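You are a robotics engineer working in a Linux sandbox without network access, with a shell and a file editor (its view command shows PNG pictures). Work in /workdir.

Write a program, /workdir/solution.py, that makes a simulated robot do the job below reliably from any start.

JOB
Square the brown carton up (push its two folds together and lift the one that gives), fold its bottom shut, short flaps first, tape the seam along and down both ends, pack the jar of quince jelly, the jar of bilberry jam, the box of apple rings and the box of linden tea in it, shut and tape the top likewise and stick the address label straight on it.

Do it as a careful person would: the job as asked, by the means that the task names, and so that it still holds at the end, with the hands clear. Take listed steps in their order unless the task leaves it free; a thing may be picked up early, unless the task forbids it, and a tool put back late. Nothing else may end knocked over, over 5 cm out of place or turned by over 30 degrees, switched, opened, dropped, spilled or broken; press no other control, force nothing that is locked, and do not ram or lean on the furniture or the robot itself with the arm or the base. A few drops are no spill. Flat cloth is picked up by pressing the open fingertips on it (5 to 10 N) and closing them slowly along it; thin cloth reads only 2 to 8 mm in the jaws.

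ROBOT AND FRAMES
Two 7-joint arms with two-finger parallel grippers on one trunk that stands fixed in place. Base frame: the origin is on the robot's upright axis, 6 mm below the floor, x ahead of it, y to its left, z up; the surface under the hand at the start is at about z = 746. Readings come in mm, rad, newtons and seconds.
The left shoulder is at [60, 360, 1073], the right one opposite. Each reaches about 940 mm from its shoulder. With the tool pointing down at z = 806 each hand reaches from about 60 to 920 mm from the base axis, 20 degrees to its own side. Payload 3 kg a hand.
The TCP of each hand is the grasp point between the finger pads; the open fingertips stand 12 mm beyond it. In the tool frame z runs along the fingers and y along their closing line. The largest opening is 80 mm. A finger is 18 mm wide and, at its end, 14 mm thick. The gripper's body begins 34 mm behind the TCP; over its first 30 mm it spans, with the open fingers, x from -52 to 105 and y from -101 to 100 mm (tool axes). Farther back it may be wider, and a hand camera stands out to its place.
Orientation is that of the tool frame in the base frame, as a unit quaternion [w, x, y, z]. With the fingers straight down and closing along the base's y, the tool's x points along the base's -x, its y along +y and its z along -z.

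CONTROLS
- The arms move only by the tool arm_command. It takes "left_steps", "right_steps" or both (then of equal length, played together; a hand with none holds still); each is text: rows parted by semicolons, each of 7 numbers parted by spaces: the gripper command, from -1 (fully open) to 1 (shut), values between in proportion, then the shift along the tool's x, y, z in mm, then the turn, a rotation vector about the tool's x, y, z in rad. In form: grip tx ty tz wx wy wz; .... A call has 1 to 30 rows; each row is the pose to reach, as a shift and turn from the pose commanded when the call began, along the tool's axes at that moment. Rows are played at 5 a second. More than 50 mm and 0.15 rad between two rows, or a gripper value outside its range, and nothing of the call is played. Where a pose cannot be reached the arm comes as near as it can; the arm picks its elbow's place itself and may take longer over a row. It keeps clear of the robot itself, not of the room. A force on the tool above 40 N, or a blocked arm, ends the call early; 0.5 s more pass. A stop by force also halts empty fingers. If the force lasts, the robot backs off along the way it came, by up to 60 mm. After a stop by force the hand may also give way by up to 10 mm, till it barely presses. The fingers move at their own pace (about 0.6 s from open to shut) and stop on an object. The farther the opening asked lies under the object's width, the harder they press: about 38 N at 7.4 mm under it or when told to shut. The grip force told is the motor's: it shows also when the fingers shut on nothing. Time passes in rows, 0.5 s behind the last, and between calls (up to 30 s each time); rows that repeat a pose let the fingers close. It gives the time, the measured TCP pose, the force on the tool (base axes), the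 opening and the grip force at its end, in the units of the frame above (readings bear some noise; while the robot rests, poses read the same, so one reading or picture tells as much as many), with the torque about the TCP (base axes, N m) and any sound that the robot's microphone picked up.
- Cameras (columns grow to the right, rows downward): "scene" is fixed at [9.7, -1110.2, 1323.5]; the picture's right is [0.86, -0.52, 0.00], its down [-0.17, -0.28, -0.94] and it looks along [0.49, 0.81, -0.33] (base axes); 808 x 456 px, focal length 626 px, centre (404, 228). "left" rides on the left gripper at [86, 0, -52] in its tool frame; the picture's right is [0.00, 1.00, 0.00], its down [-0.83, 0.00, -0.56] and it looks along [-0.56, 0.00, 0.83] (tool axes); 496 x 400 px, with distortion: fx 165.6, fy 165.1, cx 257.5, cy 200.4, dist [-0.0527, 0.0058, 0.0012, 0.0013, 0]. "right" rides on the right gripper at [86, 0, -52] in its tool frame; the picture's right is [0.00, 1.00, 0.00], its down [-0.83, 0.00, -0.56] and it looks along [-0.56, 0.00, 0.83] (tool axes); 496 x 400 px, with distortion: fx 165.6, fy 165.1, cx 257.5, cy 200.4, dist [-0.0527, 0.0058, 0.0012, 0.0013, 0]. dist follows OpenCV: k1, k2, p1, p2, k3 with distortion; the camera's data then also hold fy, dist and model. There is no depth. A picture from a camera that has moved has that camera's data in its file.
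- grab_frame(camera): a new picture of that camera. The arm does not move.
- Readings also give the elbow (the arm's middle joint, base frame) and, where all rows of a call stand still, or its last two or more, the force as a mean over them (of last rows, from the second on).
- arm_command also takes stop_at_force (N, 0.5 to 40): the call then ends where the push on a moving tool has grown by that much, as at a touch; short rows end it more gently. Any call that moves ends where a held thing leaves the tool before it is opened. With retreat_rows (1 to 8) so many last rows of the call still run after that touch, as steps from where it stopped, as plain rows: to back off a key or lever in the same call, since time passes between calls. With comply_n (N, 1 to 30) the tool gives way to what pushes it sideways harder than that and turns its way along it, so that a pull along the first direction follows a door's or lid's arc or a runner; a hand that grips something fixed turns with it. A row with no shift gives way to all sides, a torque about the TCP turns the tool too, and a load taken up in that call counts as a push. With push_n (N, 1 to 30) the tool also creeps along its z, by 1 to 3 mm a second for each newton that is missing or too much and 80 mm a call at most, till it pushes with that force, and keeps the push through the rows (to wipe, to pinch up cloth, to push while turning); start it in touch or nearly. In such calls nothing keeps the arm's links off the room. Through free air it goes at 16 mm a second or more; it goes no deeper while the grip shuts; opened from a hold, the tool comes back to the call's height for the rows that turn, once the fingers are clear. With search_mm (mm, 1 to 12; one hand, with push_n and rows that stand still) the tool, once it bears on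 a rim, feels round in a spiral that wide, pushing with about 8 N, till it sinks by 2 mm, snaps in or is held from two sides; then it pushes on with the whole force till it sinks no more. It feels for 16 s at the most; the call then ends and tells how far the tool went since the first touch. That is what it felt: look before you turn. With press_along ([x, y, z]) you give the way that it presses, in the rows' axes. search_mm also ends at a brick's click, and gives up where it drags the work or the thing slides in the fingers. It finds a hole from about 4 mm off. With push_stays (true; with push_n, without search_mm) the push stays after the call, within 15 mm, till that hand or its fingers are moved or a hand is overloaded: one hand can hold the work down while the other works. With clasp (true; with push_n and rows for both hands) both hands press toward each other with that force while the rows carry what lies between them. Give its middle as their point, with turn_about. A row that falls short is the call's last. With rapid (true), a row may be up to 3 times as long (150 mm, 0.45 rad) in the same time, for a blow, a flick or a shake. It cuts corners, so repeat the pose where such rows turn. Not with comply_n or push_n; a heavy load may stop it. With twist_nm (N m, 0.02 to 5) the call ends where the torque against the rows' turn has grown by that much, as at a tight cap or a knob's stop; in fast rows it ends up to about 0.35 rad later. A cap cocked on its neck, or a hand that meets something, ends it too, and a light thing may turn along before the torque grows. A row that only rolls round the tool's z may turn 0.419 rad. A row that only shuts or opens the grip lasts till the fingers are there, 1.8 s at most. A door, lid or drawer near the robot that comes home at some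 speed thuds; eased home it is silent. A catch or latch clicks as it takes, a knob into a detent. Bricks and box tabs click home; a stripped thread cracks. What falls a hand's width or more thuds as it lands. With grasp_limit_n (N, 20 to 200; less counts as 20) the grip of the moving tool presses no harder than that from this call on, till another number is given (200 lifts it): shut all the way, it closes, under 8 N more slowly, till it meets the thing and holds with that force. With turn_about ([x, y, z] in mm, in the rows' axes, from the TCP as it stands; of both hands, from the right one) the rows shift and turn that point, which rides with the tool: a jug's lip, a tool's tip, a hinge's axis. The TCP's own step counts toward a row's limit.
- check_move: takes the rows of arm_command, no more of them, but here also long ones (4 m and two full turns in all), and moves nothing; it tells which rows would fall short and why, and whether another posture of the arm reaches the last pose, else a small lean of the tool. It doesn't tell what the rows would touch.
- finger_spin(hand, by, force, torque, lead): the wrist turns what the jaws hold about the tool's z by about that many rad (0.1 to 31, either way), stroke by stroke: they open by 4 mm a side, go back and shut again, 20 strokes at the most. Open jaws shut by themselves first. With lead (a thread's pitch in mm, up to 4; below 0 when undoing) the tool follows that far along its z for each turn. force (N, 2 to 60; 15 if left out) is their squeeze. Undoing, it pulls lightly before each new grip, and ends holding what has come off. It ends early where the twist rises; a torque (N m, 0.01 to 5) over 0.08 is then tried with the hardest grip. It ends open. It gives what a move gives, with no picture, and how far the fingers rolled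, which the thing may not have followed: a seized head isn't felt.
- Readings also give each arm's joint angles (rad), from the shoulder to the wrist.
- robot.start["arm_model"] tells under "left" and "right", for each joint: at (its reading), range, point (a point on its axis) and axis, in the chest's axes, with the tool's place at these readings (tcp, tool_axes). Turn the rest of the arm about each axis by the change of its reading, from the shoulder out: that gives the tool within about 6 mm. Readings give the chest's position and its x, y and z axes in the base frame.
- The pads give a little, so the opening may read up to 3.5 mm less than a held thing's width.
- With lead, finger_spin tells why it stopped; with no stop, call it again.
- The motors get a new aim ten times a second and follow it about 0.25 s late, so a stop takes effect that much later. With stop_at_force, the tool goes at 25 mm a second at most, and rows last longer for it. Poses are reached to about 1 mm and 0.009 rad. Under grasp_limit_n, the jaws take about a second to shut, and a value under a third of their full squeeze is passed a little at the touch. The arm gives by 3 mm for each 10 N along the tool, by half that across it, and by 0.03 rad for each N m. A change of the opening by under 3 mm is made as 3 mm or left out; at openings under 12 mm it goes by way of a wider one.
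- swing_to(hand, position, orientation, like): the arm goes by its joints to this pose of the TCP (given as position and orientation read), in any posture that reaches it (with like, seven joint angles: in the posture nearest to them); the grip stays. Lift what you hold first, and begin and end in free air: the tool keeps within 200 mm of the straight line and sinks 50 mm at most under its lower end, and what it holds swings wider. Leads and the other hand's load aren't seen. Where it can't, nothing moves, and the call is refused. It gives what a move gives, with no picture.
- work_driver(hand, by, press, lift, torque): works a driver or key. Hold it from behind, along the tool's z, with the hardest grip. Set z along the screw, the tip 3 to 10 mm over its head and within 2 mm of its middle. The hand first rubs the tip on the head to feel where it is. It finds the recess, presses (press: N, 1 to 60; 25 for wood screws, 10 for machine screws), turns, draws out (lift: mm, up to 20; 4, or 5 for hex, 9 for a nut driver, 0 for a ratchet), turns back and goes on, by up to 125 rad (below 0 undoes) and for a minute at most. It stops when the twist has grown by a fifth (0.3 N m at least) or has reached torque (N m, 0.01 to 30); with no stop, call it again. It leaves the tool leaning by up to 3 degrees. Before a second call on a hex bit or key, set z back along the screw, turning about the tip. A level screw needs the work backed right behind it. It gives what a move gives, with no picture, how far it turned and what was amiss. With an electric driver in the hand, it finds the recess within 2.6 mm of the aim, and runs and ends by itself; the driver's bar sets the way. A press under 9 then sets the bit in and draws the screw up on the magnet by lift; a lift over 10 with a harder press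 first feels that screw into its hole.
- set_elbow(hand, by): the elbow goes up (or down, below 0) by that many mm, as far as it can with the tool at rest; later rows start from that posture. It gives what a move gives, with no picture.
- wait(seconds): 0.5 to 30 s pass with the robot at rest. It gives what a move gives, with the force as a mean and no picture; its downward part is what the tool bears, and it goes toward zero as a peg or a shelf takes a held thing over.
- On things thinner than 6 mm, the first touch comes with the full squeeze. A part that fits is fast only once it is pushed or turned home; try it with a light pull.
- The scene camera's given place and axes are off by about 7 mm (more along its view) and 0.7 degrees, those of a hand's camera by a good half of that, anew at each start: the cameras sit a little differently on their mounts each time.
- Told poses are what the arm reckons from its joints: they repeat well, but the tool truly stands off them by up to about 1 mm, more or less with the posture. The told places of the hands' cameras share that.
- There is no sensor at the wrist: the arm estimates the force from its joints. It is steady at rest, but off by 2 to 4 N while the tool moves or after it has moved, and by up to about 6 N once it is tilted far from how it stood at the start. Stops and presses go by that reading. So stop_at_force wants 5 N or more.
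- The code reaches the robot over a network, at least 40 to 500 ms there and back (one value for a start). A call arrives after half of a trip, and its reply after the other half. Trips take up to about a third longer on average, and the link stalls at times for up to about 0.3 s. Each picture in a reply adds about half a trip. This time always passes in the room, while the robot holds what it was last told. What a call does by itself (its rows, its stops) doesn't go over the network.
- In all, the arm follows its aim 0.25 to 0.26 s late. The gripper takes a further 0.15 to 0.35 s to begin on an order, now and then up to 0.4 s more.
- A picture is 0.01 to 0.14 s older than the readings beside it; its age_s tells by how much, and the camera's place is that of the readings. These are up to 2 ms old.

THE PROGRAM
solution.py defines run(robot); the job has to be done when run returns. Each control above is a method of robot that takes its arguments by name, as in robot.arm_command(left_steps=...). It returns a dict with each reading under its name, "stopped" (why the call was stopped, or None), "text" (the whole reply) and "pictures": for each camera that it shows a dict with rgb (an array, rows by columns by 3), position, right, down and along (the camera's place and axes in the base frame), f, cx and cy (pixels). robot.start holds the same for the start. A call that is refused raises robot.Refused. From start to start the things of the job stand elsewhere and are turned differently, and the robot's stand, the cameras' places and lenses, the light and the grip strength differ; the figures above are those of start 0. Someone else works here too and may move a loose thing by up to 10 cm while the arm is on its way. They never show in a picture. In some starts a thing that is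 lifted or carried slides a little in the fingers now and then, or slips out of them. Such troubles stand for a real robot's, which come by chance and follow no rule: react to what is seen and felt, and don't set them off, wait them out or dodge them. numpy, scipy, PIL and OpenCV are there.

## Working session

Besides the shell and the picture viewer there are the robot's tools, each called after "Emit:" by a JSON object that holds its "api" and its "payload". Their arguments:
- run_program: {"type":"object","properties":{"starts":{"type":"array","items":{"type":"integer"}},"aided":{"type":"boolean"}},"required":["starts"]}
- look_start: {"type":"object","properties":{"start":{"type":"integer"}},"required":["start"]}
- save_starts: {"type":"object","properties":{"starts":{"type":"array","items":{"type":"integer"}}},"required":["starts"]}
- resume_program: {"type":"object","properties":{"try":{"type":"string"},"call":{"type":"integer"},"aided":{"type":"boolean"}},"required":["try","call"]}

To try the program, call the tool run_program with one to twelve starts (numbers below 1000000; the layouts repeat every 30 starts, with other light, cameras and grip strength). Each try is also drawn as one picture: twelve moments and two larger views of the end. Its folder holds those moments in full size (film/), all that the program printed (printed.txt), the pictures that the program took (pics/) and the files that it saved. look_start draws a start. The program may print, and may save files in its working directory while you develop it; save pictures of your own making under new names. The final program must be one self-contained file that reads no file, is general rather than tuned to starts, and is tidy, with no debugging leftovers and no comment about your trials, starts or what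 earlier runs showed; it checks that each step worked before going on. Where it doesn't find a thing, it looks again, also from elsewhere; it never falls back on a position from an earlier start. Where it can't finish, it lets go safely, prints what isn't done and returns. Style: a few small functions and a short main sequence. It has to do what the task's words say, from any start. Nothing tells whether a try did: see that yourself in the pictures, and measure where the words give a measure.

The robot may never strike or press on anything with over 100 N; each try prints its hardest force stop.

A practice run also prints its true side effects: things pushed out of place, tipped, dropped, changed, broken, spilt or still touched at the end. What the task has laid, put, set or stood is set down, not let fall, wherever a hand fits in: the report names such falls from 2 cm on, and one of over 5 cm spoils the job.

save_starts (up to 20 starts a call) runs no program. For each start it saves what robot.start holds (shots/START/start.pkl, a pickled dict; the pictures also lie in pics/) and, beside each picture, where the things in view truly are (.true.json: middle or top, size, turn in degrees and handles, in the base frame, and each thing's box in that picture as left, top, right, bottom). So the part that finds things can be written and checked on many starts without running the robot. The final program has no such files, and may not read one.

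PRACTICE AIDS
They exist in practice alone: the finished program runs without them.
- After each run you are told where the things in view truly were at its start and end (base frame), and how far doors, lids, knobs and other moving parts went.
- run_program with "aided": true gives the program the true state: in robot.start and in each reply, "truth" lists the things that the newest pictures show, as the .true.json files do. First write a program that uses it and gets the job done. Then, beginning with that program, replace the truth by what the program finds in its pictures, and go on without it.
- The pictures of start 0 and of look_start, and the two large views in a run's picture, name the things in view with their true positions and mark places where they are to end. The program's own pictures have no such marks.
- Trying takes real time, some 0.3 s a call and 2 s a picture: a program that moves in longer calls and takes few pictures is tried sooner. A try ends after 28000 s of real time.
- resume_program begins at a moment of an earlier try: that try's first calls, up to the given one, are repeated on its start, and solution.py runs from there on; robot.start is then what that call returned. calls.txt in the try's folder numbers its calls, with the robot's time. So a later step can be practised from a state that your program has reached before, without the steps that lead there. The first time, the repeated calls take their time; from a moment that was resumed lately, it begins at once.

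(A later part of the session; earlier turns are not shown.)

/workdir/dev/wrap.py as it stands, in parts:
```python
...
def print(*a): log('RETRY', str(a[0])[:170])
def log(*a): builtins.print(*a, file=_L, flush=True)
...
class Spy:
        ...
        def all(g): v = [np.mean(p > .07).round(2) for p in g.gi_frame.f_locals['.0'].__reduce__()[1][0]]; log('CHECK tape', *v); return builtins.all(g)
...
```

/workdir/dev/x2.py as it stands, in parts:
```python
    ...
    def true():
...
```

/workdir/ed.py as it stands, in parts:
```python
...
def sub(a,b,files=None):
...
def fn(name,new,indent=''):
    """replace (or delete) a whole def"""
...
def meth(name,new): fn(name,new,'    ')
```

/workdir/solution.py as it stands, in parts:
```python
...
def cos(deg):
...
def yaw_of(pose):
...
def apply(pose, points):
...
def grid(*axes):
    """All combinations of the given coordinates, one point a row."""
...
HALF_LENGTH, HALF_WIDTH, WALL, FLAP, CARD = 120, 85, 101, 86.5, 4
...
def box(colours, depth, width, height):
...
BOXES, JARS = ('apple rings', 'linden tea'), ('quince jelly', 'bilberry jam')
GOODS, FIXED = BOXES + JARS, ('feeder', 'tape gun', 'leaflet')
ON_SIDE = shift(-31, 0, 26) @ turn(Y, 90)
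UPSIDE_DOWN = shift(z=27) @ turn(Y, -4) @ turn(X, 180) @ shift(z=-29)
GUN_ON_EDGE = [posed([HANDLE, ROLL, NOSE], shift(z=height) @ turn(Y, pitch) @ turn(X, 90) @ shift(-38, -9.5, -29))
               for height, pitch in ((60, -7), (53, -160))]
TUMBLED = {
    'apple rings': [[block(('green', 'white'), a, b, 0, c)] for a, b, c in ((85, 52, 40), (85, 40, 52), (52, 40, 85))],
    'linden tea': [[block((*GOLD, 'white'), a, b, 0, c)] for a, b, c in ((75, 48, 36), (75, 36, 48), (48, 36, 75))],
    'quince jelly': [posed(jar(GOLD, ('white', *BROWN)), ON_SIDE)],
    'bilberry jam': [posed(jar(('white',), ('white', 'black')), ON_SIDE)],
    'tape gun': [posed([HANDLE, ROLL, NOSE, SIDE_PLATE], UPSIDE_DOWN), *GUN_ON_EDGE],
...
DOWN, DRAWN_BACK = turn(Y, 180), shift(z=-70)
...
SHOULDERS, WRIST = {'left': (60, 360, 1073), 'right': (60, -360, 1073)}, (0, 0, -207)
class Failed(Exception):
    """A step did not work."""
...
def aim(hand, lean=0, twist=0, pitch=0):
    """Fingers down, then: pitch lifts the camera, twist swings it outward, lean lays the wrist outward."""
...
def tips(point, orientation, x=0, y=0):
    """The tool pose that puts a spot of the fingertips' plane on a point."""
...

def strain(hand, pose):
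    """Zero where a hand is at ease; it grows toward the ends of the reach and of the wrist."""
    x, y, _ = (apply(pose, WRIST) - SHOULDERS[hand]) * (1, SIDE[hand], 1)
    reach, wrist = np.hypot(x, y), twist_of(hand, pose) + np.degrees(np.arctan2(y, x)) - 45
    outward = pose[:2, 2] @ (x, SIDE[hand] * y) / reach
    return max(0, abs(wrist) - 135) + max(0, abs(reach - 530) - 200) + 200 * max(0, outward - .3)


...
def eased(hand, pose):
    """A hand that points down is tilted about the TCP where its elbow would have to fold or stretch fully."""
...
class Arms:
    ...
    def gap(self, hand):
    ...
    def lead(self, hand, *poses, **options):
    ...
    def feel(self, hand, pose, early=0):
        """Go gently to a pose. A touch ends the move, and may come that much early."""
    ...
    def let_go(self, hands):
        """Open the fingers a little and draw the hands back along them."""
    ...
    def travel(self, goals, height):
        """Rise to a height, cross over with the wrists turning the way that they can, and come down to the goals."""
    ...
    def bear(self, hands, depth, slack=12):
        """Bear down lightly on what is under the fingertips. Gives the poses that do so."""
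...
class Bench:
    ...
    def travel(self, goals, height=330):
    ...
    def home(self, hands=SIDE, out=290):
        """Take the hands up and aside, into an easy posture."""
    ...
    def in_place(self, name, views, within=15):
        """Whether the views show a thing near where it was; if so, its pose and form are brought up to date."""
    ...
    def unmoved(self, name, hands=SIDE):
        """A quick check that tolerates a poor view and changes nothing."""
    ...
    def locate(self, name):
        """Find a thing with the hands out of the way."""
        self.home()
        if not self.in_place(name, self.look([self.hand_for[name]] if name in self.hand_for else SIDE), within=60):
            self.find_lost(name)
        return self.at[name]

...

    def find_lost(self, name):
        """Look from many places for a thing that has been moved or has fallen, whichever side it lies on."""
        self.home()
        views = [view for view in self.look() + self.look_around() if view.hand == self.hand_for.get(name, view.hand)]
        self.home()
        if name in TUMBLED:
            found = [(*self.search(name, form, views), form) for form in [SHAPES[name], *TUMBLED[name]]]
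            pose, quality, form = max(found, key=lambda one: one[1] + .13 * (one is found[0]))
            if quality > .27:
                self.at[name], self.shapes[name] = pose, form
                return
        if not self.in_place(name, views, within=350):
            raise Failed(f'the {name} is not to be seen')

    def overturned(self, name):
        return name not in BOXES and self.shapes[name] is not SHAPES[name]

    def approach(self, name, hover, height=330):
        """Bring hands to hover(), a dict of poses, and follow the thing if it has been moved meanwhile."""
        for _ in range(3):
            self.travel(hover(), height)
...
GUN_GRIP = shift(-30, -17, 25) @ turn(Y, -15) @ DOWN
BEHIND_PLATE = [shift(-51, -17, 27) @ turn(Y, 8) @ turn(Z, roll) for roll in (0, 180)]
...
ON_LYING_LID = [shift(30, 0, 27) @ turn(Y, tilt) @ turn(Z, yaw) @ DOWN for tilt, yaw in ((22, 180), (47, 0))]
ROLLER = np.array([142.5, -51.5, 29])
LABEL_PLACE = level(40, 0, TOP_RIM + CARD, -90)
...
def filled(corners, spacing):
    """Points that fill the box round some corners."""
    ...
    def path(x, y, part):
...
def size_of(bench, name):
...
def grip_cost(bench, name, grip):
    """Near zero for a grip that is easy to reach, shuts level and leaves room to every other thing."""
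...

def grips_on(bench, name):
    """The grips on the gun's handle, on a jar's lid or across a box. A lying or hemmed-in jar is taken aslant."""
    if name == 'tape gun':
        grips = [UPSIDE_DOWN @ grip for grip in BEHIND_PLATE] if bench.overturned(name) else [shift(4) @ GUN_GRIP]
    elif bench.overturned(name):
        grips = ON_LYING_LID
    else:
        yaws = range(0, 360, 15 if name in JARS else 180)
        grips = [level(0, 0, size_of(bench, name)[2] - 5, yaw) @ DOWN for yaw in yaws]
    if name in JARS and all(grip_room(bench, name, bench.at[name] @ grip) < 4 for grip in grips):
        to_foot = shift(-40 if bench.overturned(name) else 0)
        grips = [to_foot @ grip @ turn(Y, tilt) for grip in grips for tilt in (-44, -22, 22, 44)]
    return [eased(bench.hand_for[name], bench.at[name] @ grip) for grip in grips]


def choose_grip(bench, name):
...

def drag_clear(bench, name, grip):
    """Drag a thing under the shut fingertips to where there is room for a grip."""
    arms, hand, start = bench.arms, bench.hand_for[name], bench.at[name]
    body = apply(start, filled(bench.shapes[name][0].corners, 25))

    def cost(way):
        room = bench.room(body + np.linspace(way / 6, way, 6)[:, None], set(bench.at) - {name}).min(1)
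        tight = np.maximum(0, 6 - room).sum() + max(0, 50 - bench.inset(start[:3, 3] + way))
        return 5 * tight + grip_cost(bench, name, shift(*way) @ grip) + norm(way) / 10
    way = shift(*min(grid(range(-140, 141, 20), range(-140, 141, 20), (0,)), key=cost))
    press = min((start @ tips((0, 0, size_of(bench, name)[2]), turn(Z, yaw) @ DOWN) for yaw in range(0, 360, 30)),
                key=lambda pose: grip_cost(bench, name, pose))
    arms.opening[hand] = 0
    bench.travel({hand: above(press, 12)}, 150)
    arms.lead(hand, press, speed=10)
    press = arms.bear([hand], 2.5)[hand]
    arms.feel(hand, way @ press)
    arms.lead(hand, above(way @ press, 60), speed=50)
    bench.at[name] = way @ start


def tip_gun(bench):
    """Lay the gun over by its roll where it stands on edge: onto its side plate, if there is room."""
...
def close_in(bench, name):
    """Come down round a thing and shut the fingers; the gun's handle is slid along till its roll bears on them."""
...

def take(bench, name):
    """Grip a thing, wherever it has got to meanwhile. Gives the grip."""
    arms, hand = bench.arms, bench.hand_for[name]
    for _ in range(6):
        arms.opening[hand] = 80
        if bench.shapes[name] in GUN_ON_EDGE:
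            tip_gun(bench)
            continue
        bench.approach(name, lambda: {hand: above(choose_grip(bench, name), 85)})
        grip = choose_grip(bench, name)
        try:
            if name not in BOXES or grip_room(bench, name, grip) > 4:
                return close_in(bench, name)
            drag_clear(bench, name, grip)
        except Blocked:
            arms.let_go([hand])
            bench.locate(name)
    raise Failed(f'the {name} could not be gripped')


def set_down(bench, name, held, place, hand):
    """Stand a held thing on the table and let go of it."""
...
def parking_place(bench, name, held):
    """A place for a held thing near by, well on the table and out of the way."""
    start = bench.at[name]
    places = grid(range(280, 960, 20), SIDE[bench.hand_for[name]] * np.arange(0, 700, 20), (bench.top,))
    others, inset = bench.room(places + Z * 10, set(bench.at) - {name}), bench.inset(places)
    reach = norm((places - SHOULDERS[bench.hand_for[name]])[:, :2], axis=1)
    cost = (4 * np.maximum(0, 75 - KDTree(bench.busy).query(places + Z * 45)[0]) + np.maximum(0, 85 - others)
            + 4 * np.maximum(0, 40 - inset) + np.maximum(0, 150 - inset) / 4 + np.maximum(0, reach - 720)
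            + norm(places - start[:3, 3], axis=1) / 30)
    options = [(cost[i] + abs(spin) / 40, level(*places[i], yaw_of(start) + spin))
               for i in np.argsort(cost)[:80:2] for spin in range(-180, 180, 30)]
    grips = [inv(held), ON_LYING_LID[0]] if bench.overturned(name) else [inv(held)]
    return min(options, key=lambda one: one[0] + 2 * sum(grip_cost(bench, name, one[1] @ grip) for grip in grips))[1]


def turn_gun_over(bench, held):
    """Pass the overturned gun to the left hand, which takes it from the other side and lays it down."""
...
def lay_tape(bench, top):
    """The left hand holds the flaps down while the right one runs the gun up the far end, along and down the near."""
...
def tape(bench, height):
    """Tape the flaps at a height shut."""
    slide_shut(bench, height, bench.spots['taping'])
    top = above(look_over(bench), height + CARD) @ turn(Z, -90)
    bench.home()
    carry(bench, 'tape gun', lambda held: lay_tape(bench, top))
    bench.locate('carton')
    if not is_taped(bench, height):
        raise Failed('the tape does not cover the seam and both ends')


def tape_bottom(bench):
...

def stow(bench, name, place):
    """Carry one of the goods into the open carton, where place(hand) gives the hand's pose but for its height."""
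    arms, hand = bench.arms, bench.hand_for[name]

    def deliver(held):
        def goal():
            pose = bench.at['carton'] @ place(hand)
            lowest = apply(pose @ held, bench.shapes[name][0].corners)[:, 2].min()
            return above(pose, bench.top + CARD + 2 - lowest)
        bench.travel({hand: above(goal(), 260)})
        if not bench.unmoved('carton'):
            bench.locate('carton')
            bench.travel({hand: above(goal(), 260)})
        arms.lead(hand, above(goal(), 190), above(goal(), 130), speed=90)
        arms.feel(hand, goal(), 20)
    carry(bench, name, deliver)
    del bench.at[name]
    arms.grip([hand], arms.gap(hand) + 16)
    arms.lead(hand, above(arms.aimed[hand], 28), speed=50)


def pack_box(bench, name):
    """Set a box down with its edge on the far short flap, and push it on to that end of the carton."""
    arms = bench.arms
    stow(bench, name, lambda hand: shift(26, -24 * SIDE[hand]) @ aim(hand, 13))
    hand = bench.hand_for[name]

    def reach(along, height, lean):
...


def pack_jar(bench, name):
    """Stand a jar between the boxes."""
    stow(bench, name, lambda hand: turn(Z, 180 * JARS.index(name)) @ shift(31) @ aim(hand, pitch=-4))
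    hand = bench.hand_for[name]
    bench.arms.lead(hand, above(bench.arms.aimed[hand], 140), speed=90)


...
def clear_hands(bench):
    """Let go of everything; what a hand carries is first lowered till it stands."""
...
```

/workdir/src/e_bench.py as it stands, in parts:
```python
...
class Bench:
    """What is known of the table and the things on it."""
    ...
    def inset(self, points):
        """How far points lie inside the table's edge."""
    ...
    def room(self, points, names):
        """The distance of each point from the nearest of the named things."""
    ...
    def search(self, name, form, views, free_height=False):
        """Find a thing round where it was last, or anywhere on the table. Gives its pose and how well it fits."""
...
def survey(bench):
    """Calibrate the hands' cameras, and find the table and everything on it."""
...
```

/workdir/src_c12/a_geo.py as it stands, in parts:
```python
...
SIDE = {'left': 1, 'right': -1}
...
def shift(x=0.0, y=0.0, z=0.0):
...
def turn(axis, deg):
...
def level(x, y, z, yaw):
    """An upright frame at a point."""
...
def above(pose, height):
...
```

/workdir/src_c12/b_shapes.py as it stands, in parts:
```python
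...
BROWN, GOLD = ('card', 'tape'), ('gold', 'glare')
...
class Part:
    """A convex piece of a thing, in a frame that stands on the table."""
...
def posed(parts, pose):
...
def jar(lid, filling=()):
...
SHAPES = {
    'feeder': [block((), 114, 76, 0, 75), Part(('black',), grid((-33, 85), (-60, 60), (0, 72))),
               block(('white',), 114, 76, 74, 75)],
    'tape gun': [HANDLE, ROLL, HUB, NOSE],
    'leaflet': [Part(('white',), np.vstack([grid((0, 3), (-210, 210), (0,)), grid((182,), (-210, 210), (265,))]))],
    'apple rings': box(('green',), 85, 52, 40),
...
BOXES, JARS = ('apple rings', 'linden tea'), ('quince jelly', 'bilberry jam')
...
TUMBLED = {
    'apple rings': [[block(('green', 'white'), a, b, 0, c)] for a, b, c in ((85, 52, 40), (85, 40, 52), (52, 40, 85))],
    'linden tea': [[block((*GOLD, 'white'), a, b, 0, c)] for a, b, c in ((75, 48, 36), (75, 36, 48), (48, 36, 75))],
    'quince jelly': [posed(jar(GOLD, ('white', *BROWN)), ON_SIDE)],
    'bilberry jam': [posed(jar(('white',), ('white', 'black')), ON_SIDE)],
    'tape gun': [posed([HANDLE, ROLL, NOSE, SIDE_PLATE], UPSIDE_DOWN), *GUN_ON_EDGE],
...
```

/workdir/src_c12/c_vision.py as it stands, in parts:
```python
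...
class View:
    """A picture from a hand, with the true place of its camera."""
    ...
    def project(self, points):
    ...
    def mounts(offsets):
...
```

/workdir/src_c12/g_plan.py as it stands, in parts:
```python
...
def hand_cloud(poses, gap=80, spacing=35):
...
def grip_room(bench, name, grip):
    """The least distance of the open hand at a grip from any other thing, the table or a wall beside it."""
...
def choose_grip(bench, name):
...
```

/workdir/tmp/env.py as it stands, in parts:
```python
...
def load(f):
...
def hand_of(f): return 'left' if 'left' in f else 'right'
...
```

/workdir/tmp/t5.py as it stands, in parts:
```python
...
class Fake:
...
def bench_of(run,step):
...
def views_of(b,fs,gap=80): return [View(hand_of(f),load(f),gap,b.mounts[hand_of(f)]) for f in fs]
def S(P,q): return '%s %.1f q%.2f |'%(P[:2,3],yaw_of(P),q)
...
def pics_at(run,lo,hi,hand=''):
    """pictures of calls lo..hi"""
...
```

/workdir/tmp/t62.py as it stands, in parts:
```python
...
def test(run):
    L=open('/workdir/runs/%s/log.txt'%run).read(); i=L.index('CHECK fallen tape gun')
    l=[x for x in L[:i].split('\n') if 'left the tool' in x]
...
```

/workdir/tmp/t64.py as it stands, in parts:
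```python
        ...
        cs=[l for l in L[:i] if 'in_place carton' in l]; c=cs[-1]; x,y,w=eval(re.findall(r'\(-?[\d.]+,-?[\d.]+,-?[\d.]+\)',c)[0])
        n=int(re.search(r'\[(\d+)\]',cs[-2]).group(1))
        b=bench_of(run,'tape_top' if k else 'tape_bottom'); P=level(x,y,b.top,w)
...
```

```bash
cd /workdir/tmp; cat > t71.py <<'E'
from t5 import *
for f in sorted(glob.glob('/workdir/runs/09[0-4]*/state_tape_bottom.json')+glob.glob('/workdir/runs/08[2-9]*/state_tape_bottom.json')):
    r=f.split('/')[-2]
    b=bench_of(r,'tape_bottom'); del b.at['carton']; g=choose_grip(b,'tape gun')
    if grip_room(b,'tape gun',g)<12:
        points = hand_cloud([g, above(g, 60)], 42, 20)
        print(r, g[:3,3], {n:round(b.room(points,[n]).min()) for n in b.at if n!='tape gun' and b.room(points,[n]).min()<20}, (b.inset(points * Y + b.table.corners.mean(0) * X)+80).min().round())
# on-lid recognition
ON_LID = shift(z=62) @ turn(Y, 180)
D='099_start105'
class B(Bench):
    def look(self,hands=SIDE): return [View(hand_of(f),load(f),80,self.mounts[hand_of(f)]) for f in pics_at(D,0,20)]
    def look_around(self): return []
b=B(Fake()); b.top=740; survey(b); print(b.top,{n:S(p,0) for n,p in b.at.items()})
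import pickle; pickle.dump((b.top,b.mounts,b.at,b.table.corners),open('b105.pkl','wb'))
for hand in ('left','right',''):
    vs=views_of(b,pics_at(D,35,54,hand))
    print(hand,len(vs),*[S(*b.search('quince jelly',form,vs)) for form in [SHAPES['quince jelly'],*TUMBLED['quince jelly'],posed(jar(GOLD, ('white', *BROWN)), ON_LID),posed(jar(GOLD, BROWN), ON_LID),posed(jar((), BROWN), ON_LID),posed(jar((), ('white', *BROWN)), ON_LID)]])
ims=[]
for v,f in zip(vs,pics_at(D,35,54,'')):
    u,w=v.project(np.array([[834,-119,778.]]))[0].astype(int); im=cv2.imread(f)
    if 25<u<470 and 25<w<375: ims.append(cv2.resize(im[w-25:w+25,u-25:u+25],None,fx=3,fy=3,interpolation=cv2.INTER_CUBIC))
cv2.imwrite('m.png',np.hstack(ims[:9]))
E
python3 t71.py; sed -n 150,192p ../src/c_vision.py
```

```text
082_start45 [ 652.2 -501.   756.9] {'apple rings': 10} 122.0
082_start46 [ 711.5 -527.2  764.6] {'apple rings': 2, 'bilberry jam': 2} 126.0
082_start52 [ 582.  -463.8  765. ] {'apple rings': 10} 161.0
082_start60 [ 642.1 -538.5  755.8] {'apple rings': -7} 105.0
082_start71 [ 493.3 -419.3  771.3] {'apple rings': 10} 160.0
745.9431446364072 {'feeder': '[747.7 316.3] -14.5 q0.00 |', 'tape gun': '[ 673.2 -476.7] 16.7 q0.00 |', 'leaflet': '[915.6 -22.6] 1.6 q0.00 |', 'apple rings': '[ 537.1 -330.8] -70.9 q0.00 |', 'linden tea': '[574.8 313.1] 65.2 q0.00 |', 'quince jelly': '[808.4   3.3] -166.1 q0.00 |', 'bilberry jam': '[ 779.  -318.4] 174.7 q0.00 |', 'carton': '[611.  -68.2] -0.9 q0.00 |'}
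left 7 [ 531. -200.] -172.5 q0.15 | [ 840.1 -123.1] 128.2 q0.34 | [ 836.7 -120.2] -154.8 q0.45 | [ 837.1 -120.4] -137.9 q0.42 | [ 837.5 -120.7] -137.7 q0.67 | [ 836.6 -120. ] -155.6 q0.72 |
right 7 [563.4 222.4] -170.6 q0.41 | [545.6 247.3] 55.1 q0.34 | [ 836.5 -119.4] -154.1 q0.30 | [ 836.6 -119.5] -154.0 q0.36 | [ 836.1 -119.7] -155.1 q0.67 | [ 835.9 -119.8] -157.2 q0.56 |
 14 [570.2 225.9] -169.8 q0.15 | [ 831.3 -111.9] 125.1 q0.29 | [ 836.3 -119.7] -157.5 q0.38 | [ 836.6 -119.8] -154.6 q0.39 | [ 836.3 -119.6] -156.9 q0.67 | [ 836.2 -119.7] -157.9 q0.64 |
    ahead = sides[side] / norm(sides[side], axis=1)[:, None]
    points = ring[side] + sides[side] - ahead * (ends[side] - way)[:, None]
    pixels = view.project(apply(pose, points))
    normals = (view.project(apply(pose, points + ahead)) - pixels)[:, ::-1] * (1, -1)
    shown = (sample(view.free, pixels[None])[0] > .99) & (local[:, 2].min() > 1)
    return points[shown], pixels[shown], normals[shown] / norm(normals[shown], axis=1)[:, None]


def edges(view, part, pose, reach):
    """For each outline point: its pixels per unit of x, y, z and yaw, and how far out the part's edge really lies."""
    points, pixels, normals = outline(view, part, pose)
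    if not len(points):
        return np.zeros((0, 5))
    offsets = np.arange(-reach - 2.5, reach + 2.6, .25)
    line = pixels[:, None] + offsets[:, None] * normals[:, None]
    rgb, within, free = (sample(image, line) for image in (view.smooth, view.mask(part.colours), view.free))
    strength = norm(rgb[:, 13:-7] - rgb[:, 7:-13], axis=2) * within[:, :-20] * (free - within)[:, 20:]
    strength *= 1 - .4 * (offsets[10:-10] / reach) ** 2
    miss = np.where(strength.max(1) > 5, offsets[10:-10][strength.argmax(1)], np.nan)
    rates = [((view.project(apply(pose @ level(*unit), points)) - pixels) * normals).sum(1) for unit in np.eye(4)]
    return np.column_stack([*rates, miss])


def fit(parts, views, pose, free_height=False):
    """Lay a shape's outline on the edges in the views. Gives the pose and the share of the outline that fits."""
    held = np.diag([.02, .02, .02 if free_height else 1e6, .02])
    for reach in (12, 8, 5, 5):
        found = np.vstack([edges(view, part, pose, reach) for view in views for part in parts if part.colours])
        rates, miss = np.hsplit(found[np.isfinite(found[:, 4])], [4])
        change = np.zeros((4, 1))
        for slack in np.geomspace(reach / 2, .7, 12):
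            weights = 1 / (1 + ((miss - rates @ change) / slack) ** 2) ** 2
            change = np.linalg.solve(rates.T @ (weights * rates) + held, rates.T @ (weights * miss))
        pose = pose @ level(*change[:, 0])
    return pose, np.sum(abs(miss - rates @ change) < 1.5) / max(len(found), 30)


def best_fit(parts, views, candidates, free_height=False):
    """Of the rough poses from a scan, the one that fits best, and how well."""
    fits = [(*fit(parts, views, pose, free_height), score) for pose, score in candidates]
    return max(fits, key=lambda found: found[1] + found[2] / 2)[:2]
```

View /workdir/tmp/m.png

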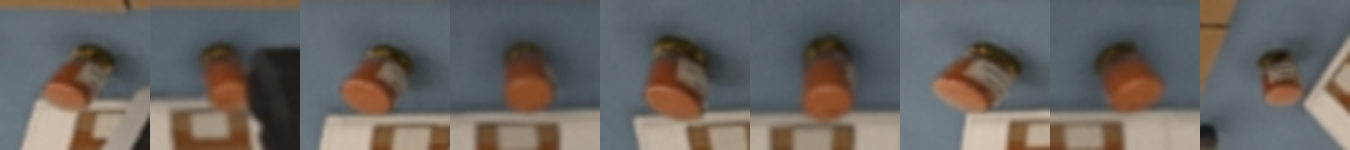

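```bash
cd /workdir/tmp; cat > t72.py <<'E'
from t5 import *
from multiprocessing import Pool
ON_LID = shift(z=62) @ turn(Y, 180)
FILL={'quince jelly':('white',*BROWN),'bilberry jam':('white','black')}
def test(run):
  out=''
  L=open('/workdir/runs/%s/log.txt'%run).read()
  for m in re.finditer('CHECK fallen (quince jelly|bilberry jam)',L):
   try:
    name=m.group(1); i=m.start()
    l=[x for x in L[:i].split('\n') if re.match(r' *\[\d+\]',x)][-1]; n=int(re.search(r'\[(\d+)\]',l).group(1))
    st=re.findall(r'===== (\w+)',L[:i])[-1]
    b=bench_of(run,st); true=eval(L[i:].split('\n')[0].split('true')[1])[0]; t=eval(true)
    b.at[name]=level(t[0]+30,t[1]+30,b.top,0)
    if st=='pack':
        for k in BOXES: b.at.pop(k)
    fs=pics_at(run,n+1,n+34)[:14]
    out+='%s %s %s %s %d\n'%(run,st,name,true,len(fs))
    for hand in (b.hand_for[name],''):
        vs=views_of(b,[f for f in fs if hand in f])
        r=[b.search(name,form,vs) for form in [SHAPES[name],*TUMBLED[name][:1],posed(jar((),FILL[name]),ON_LID),posed(jar((),FILL[name][1:]),ON_LID),posed(jar(SHAPES[name][2].colours+('black',),FILL[name]),ON_LID)]]
        out+='     '+' '.join('%.2f%s'%(q,'*' if norm(p[:2,3]-t[:2])<30 else ' ') for p,q in r)
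    out+='\n'
   except Exception as e: out+=run+repr(e)+'\n'
  return out
print(*Pool(8).map(test,'072_start58 074_start2 075_start52 075_start59 082_start59 082_start63 084_start49 084_start52 085_start69 091_start91 094_start101 094_start57 094_start96'.split()),sep='')
E
time python3 t72.py
```

```text
072_start58 pack quince jelly (324,392,781,-40,0) 14
     0.79* 0.36* 0.31* 0.23  0.19*     0.44* 0.20* 0.17* 0.19  0.11*
074_start2 make_room quince jelly (477,304,776,114,98) 14
     0.19* 0.62* 0.51* 0.49* 0.26*     0.12* 0.59* 0.50* 0.47* 0.29*
075_start52 make_room bilberry jam (534,-300,772,-97,0) 14
     0.90* 0.34  0.67* 0.14  0.56*     0.88* 0.39  0.67* 0.31  0.52*
075_start59 pack bilberry jam (659,-303,767,-144,90) 14
     0.49  0.53* 0.35* 0.32  0.29*     0.26  0.39* 0.42  0.22  0.20*
082_start59 pack quince jelly (782,183,772,-44,0) 14
     0.75* 0.46* 0.56* 0.60* 0.38*     0.75* 0.34* 0.48* 0.46  0.34 
082_start63 pack quince jelly (778,287,763,44,98) 14
     0.10* 0.47* 0.39* 0.50  0.17*     0.09* 0.47* 0.34* 0.36  0.24*
084_start49IndexError('list index out of range')
084_start52IndexError('list index out of range')
084_start52IndexError('list index out of range')
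085_start69IndexError('list index out of range')
091_start91 make_room bilberry jam (459,-306,765,21,86) 14
     0.28* 0.49* 0.30* 0.21  0.25*     0.28* 0.56* 0.36* 0.13  0.25*
094_start101 make_room bilberry jam (535,-297,777,125,0) 14
     0.94* 0.29  0.70* 0.46  0.50*     0.90* 0.24* 0.65* 0.31  0.48*
094_start57 make_room bilberry jam (461,-255,776,93,0) 14
     0.89* 0.40  0.71* 0.22  0.55*     0.82* 0.45  0.64* 0.28  0.49*
094_start96 make_room bilberry jam (486,-344,768,-107,0) 14
     0.88* 0.41  0.73* 0.18  0.51*     0.80* 0.34  0.71* 0.23  0.49*

real	0m42.068s
user	1m19.932s
sys	0m2.665s
```

```bash
cd /workdir/tmp; cat > t73.py <<'E'
from t5 import *
import pickle
ON_LID = shift(z=62) @ turn(Y, 180)
D='099_start105'
b=Bench(Fake()); b.top,b.mounts,b.at,c=pickle.load(open('b105.pkl','rb')); b.table=Part((),c)
for hand in ('left','right',''):
    vs=views_of(b,pics_at(D,35,54,hand))
    print(hand,len(vs),*[S(*b.search('quince jelly',form,vs)) for form in [posed(jar((*GOLD,'black'), ('white', *BROWN)), ON_LID),posed(jar((*GOLD,'black','green',*BROWN), ('white', *BROWN)), ON_LID)]])
E
python3 t73.py; python3 t62.py 2>&1 | head -8
```

```text
left 7 [ 836.5 -119.9] -141.4 q0.49 | [ 836.5 -120. ] -139.4 q0.64 |
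right 7 [ 830.8 -122.3] -151.5 q0.51 | [ 836.  -119.6] -157.3 q0.61 |
 14 [ 836.  -119.6] -153.1 q0.45 | [ 836.2 -119.6] -158.9 q0.63 |
094_start99 7  ['(496,-510,780,22,90)']
    [ 275.  -518.1] 168.3 q0.11 | [ 802.6 -340.6] 88.7 q0.14 | [ 530.  -498.4] 21.9 q0.47 | [ 533.3 -505.4] 33.1 q0.12 |
094_start97 8  ['(553,-364,771,1,0)']
    [ 552.  -364.2] 1.6 q0.73 | [ 578. -316.] -59.1 q0.34 | [ 588.  -392.5] -2.6 q0.16 | [ 291.6 -324.2] 104.8 q0.11 |
074_start16 9  ['(719,-535,770,14,0)']
    [ 718.3 -536.5] 13.9 q0.69 | [ 855.3 -474.1] 42.1 q0.19 | [ 761.  -555.5] 9.6 q0.19 | [ 994.  -252.9] -65.3 q0.12 |
074_start25 9  ['(556,-470,772,12,0)']
    [ 554.6 -469. ] 12.0 q0.63 | [ 862.5 -127.4] -123.4 q0.22 | [ 574.4 -433.6] 35.0 q0.13 | [ 769.5 -152.2] 171.8 q0.14 |
```

```bash
cd /workdir; cat > tmp/e1.py <<'E'
import sys; sys.path.insert(0,'/workdir')
from ed import *
sub("""               for height, pitch in ((60, -7), (53, -160))]
""","""               for height, pitch in ((60, -7), (53, -160))]
JELLY, JAM = ('white', *BROWN), ('white', 'black')
JAR_ON_LID = [posed(jar((), filling), shift(z=62) @ turn(Y, 180)) for filling in (JELLY, JAM)]
""")
sub("[posed(jar(GOLD, ('white', *BROWN)), ON_SIDE)]","[posed(jar(GOLD, JELLY), ON_SIDE), JAR_ON_LID[0]]")
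sub("[posed(jar(('white',), ('white', 'black')), ON_SIDE)]","[posed(jar(('white',), JAM), ON_SIDE), JAR_ON_LID[1]]")
sub("""ROLLER = np.array(""","""LAYING_OVER = shift(-24, 0, 47) @ turn(Y, -60) @ turn(Z, 180) @ DOWN
ROLLER = np.array(""")
meth('find_lost','''
    def find_lost(self, name):
        """Look from many places for a thing that has been moved or has fallen, whichever side it lies on."""
        def likelihood(found):
            _, quality, form = found
            return quality + .13 * (form is SHAPES[name]) - .13 * (form in JAR_ON_LID)
        self.home()
        views = [view for view in self.look() + self.look_around() if view.hand == self.hand_for.get(name, view.hand)]
        self.home()
        if name in TUMBLED:
            forms = SHAPES[name], *TUMBLED[name]
            pose, quality, form = max(((*self.search(name, form, views), form) for form in forms), key=likelihood)
            if quality > .27:
                self.at[name], self.shapes[name] = pose, form
                if name in JARS:
                    self.hand_for[name] = min(SIDE, key=lambda hand: reach_to(hand, pose[:3, 3]))
                return
        if not self.in_place(name, views, within=350):
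            raise Failed(f'the {name} is not to be seen')
''')
sub('''def strain(hand, pose):''','''def reach_to(hand, points):
    """The level distance of points from the hand's shoulder."""
    return norm((points - SHOULDERS[hand])[..., :2], axis=-1)


def strain(hand, pose):''')
fn('grips_on','''
def grips_on(bench, name):
    """The grips on the gun's handle, on a jar's end or across a box. A lying or hemmed-in jar is taken aslant."""
    lying = bench.overturned(name) and bench.shapes[name] not in JAR_ON_LID
    if name == 'tape gun':
        grips = [UPSIDE_DOWN @ grip for grip in BEHIND_PLATE] if lying else [shift(4) @ GUN_GRIP]
    elif lying:
        grips = ON_LYING_LID
    else:
        yaws = range(0, 360, 15 if name in JARS else 180)
        grips = [level(0, 0, size_of(bench, name)[2] - 5, yaw) @ DOWN for yaw in yaws]
    if name in JARS and all(grip_room(bench, name, bench.at[name] @ grip) < 4 for grip in grips):
        grips = [shift(-40 * lying) @ grip @ turn(Y, tilt) for grip in grips for tilt in (-44, -22, 22, 44)]
    return [eased(bench.hand_for[name], bench.at[name] @ grip) for grip in grips]
''')
fn('drag_clear','''
def cramped(bench, name, grip):
    """Whether a grip is too near to other things or, for the gun, to the robot."""
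    return grip_room(bench, name, grip) < 4 or name == 'tape gun' and reach_to('right', grip[:3, 3]) < 310


def drag_clear(bench, name, grip):
    """Drag a thing under the shut fingertips to where there is room for a grip."""
    arms, hand, start = bench.arms, bench.hand_for[name], bench.at[name]
    body = apply(start, np.vstack([filled(part.corners, 25) for part in bench.shapes[name]]))
    highest = max((part.corners for part in bench.shapes[name]), key=lambda corners: corners[:, 2].max())

    def cost(way):
        room = bench.room(body + np.linspace(way / 6, way, 6)[:, None], set(bench.at) - {name}).min(1)
        tight = np.maximum(0, 6 - room).sum() + max(0, 50 - bench.inset(start[:3, 3] + way))
        near = max(0, 380 - reach_to(hand, grip[:3, 3] + way))
        return 5 * tight + near + grip_cost(bench, name, shift(*way) @ grip) + norm(way) / 10
    way = shift(*min(grid(range(-160, 161, 20), range(-160, 161, 20), (0,)), key=cost))
    spot = *highest.mean(0)[:2], highest[:, 2].max()
    press = min((start @ tips(spot, turn(Z, yaw) @ DOWN) for yaw in range(0, 360, 30)),
                key=lambda pose: grip_cost(bench, name, pose) + grip_cost(bench, name, way @ pose))
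    arms.opening[hand] = 0
    bench.travel({hand: above(press, 12)}, 150)
    arms.lead(hand, press, speed=10)
    press = arms.bear([hand], 2.5)[hand]
    arms.feel(hand, way @ press)
    arms.lead(hand, above(way @ press, 60), speed=50)
    bench.at[name] = way @ start
''')
fn('take','''
def take(bench, name):
    """Grip a thing, wherever it has got to meanwhile. Gives the grip."""
    for _ in range(6):
        bench.arms.opening[bench.hand_for[name]] = 80
        if bench.shapes[name] in GUN_ON_EDGE:
            tip_gun(bench)
            continue
        bench.approach(name, lambda: {bench.hand_for[name]: above(choose_grip(bench, name), 85)})
        grip = choose_grip(bench, name)
        try:
            if name in JARS or not cramped(bench, name, grip):
                return close_in(bench, name)
            drag_clear(bench, name, grip)
        except Blocked:
            bench.arms.let_go([bench.hand_for[name]])
            bench.locate(name)
    raise Failed(f'the {name} could not be gripped')
''')
sub("""    reach = norm((places - SHOULDERS[bench.hand_for[name]])[:, :2], axis=1)
""","""    reach = reach_to(bench.hand_for[name], places)
""")
fn('carry','''
def righted(bench, name, held):
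    """The form and the pose in the hand with which an overturned jar is set down: from lid to side to foot."""
    if bench.shapes[name] in JAR_ON_LID:
        if held[2, 2] < -cos(10):
            return TUMBLED[name][0], inv(LAYING_OVER)
    elif inv(held)[0, 3] > 0:
        return SHAPES[name], held @ ON_SIDE
    return bench.shapes[name], held


def carry(bench, name, use=None):
    """Pick a thing up for use(held), with held its pose in the hand, or else to set it aside. The gun is put back.

    What slips is fetched again, and what had to be taken askew is set down for a fresh grip before it is used.
    """
    arms, origin = bench.arms, None
    for _ in range(8):
        grip = take(bench, name)
        hand, held = bench.hand_for[name], inv(grip) @ bench.at[name]
        origin = bench.at[name] if origin is None or name in GOODS else origin
        try:
            arms.lead(hand, above(grip, 100), speed=100)
            if bench.overturned(name) and name not in JARS:
                turn_gun_over(bench, held @ UPSIDE_DOWN)
                continue
            if bench.overturned(name):
                bench.shapes[name], held = righted(bench, name, held)
            elif use and name not in GOODS:
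                use(held)
                use = None
            elif use and held[2, 2] < -cos(3):
                return use(held)
            set_down(bench, name, held, parking_place(bench, name, held) if name in GOODS else origin, hand)
            if not use and not bench.overturned(name):
                return
        except Slipped:
            arms.opening = dict.fromkeys(SIDE, 80)
            bench.at[name] = level(*arms.pose(hand)[:2, 3], bench.top, yaw_of(arms.pose(hand) @ held))
            bench.find_lost(name)
        except Failed:
            bench.home()
            set_down(bench, name, held, origin, hand)
            raise
    raise Failed(f'the {name} keeps slipping')
''')
fn('stow','''
def stow(bench, name, place):
    """Carry one of the goods into the open carton, where place(hand) gives the hand's pose but for its height."""
    arms = bench.arms

    def deliver(held):
        hand = bench.hand_for[name]

        def goal():
            pose = bench.at['carton'] @ place(hand)
            lowest = apply(pose @ held, bench.shapes[name][0].corners)[:, 2].min()
            return above(pose, bench.top + CARD + 2 - lowest)
        bench.travel({hand: above(goal(), 260)})
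        if not bench.unmoved('carton'):
            bench.locate('carton')
            bench.travel({hand: above(goal(), 260)})
        arms.lead(hand, above(goal(), 190), above(goal(), 130), speed=90)
        arms.feel(hand, goal(), 20)
        arms.grip([hand], arms.gap(hand) + 16)
        arms.lead(hand, above(arms.aimed[hand], 28), speed=50)
    carry(bench, name, deliver)
    del bench.at[name]
''')
sub("""    carry(bench, 'tape gun', lambda held: lay_tape(bench, top))
""","""    try:
        carry(bench, 'tape gun', lambda held: lay_tape(bench, top))
    except Failed as failure:
        print(f'tape gun: {failure}')
        clear_hands(bench)
""")
E
python3 tmp/e1.py; cat src/*.py > tmp/s.py; cp tmp/s.py solution.py; python3 dev/lint.py
cd tmp; cat > t74.py <<'E'
from t5 import *
o=[]
for f in sorted(glob.glob('/workdir/shots/*/pics/*scene*.true.json')):
    T=json.load(open(f)); T={t['name']:t for t in (T if isinstance(T,list) else T.get('things',T.get('truth')))}
    t=T.get('blue tape gun')
    if t: g=level(*t['centre'][:2],740,t['yaw'])@shift(4)@GUN_GRIP; o.append((round(reach_to('right',g[:3,3])),f.split('/')[3]))
print(sorted(o)[:8],len(o))
E
python3 t74.py; cd ..; awk '$2>1215 && $2<1262' runs/099_start114/calls.txt | grep -v grab | tr '\n' ';'
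```

```text
[(399, '24'), (426, '26'), (436, '9'), (458, '19'), (544, '6'), (593, '29')] 6
557 1215.1 s swing_to;558 1216.1 s swing_to;560 1220.7 s arm_command;562 1224.1 s arm_command;563 1226.5 s arm_command;564 1228.1 s arm_command;565 1229.8 s arm_command;566 1233.4 s arm_command;567 1234.4 s swing_to;568 1235.4 s swing_to;570 1238.1 s arm_command;571 1239.9 s arm_command;572 1241.5 s arm_command;573 1243.2 s arm_command;574 1245.0 s arm_command;575 1246.0 s swing_to;576 1246.9 s swing_to;577 1248.7 s arm_command;578 1249.7 s swing_to;579 1250.6 s swing_to;582 1254.3 s arm_command;585 1257.9 s arm_command;586 1258.9 s swing_to;587 1259.9 s swing_to;
```

```bash
cd /workdir; cat > tmp/e2.py <<'E'
import sys; sys.path.insert(0,'/workdir')
from ed import *
fn('stow','''
def stow(bench, name, place):
    """Set one of the goods into the open carton, with the hand at place(hand) but for its height. Gives the hand."""
    arms = bench.arms

    def goal(held):
        pose = bench.at['carton'] @ place(bench.hand_for[name])
        lowest = apply(pose @ held, bench.shapes[name][0].corners)[:, 2].min()
        return above(pose, bench.top + CARD + 2 - lowest)

    def deliver(hand, held):
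        bench.travel({hand: above(goal(held), 260)})
        if not bench.unmoved('carton'):
            bench.locate('carton')
            bench.travel({hand: above(goal(held), 260)})
        arms.lead(hand, above(goal(held), 190), above(goal(held), 130), speed=90)
        arms.feel(hand, goal(held), 20)
    carry(bench, name, deliver)
    del bench.at[name]
    hand = bench.hand_for[name]
    arms.grip([hand], arms.gap(hand) + 16)
    arms.lead(hand, above(arms.aimed[hand], 28), speed=50)
    return hand
''')
sub("""    stow(bench, name, lambda hand: shift(26, -24 * SIDE[hand]) @ aim(hand, 13))
    hand = bench.hand_for[name]
""","""    hand = stow(bench, name, lambda hand: shift(26, -24 * SIDE[hand]) @ aim(hand, 13))
""")
sub("""    stow(bench, name, lambda hand: turn(Z, 180 * JARS.index(name)) @ shift(31) @ aim(hand, pitch=-4))
    hand = bench.hand_for[name]
""","""    hand = stow(bench, name, lambda hand: turn(Z, 180 * JARS.index(name)) @ shift(31) @ aim(hand, pitch=-4))
""")
sub("""                use(held)
""","""                use(hand, held)
""")
sub("return use(held)","return use(hand, held)")
sub("lambda held: lay_tape","lambda hand, held: lay_tape")
sub('''"""Pick a thing up for use(held), with held its pose in the hand, or else to set it aside. The gun is put back.

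    What slips is fetched again, and what had to be taken askew is set down for a fresh grip before it is used.
''','''"""Pick a thing up for use(hand, held), with held its pose in the hand, or else to set it aside.

    What slips is fetched again, what had to be taken askew is set down for a fresh grip, and the gun is put back.
''')
E
python3 tmp/e2.py; cat src/*.py > solution.py; python3 dev/lint.py
cd tmp; cat > t74.py <<'E'
from t5 import *
o={}
for f in sorted(glob.glob('/workdir/runs/0[789]*/state_make_room.json')):
    r=f.split('/')[-2]
    try: b=bench_of(r,'make_room'); o[int(r.split('start')[1])%30]=round(reach_to('right',(b.at['tape gun']@shift(4)@GUN_GRIP)[:3,3]))
    except Exception: pass
print(sorted((v,k) for k,v in o.items()))
E
python3 t74.py; cd ..; awk '$2>1150 && $2<1215' runs/099_start114/calls.txt | grep -v grab | tr '\n' ';'
```

```text
unused local tape {'held', 'hand'}
[(340, 3), (398, 23), (398, 24), (404, 28), (426, 12), (427, 26), (431, 14), (435, 9), (435, 21), (438, 11), (446, 1), (457, 4), (457, 19), (467, 7), (469, 8), (484, 18), (485, 25), (501, 20), (514, 17), (520, 13), (521, 10), (532, 22), (544, 6), (552, 2), (581, 5), (590, 27), (592, 29), (609, 0), (609, 15), (672, 16)]
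524 1150.7 s arm_command;525 1152.5 s arm_command;526 1156.0 s arm_command;527 1157.0 s swing_to;528 1158.0 s swing_to;530 1162.6 s arm_command;532 1165.9 s arm_command;533 1168.4 s arm_command;534 1169.9 s arm_command;535 1171.7 s arm_command;536 1175.2 s arm_command;537 1176.2 s swing_to;538 1177.2 s swing_to;540 1181.8 s arm_command;542 1185.2 s arm_command;543 1187.6 s arm_command;544 1189.2 s arm_command;545 1191.0 s arm_command;546 1194.5 s arm_command;547 1195.5 s swing_to;548 1196.5 s swing_to;550 1201.1 s arm_command;552 1204.4 s arm_command;553 1206.9 s arm_command;554 1208.8 s arm_command;555 1210.6 s arm_command;556 1214.2 s arm_command;
```

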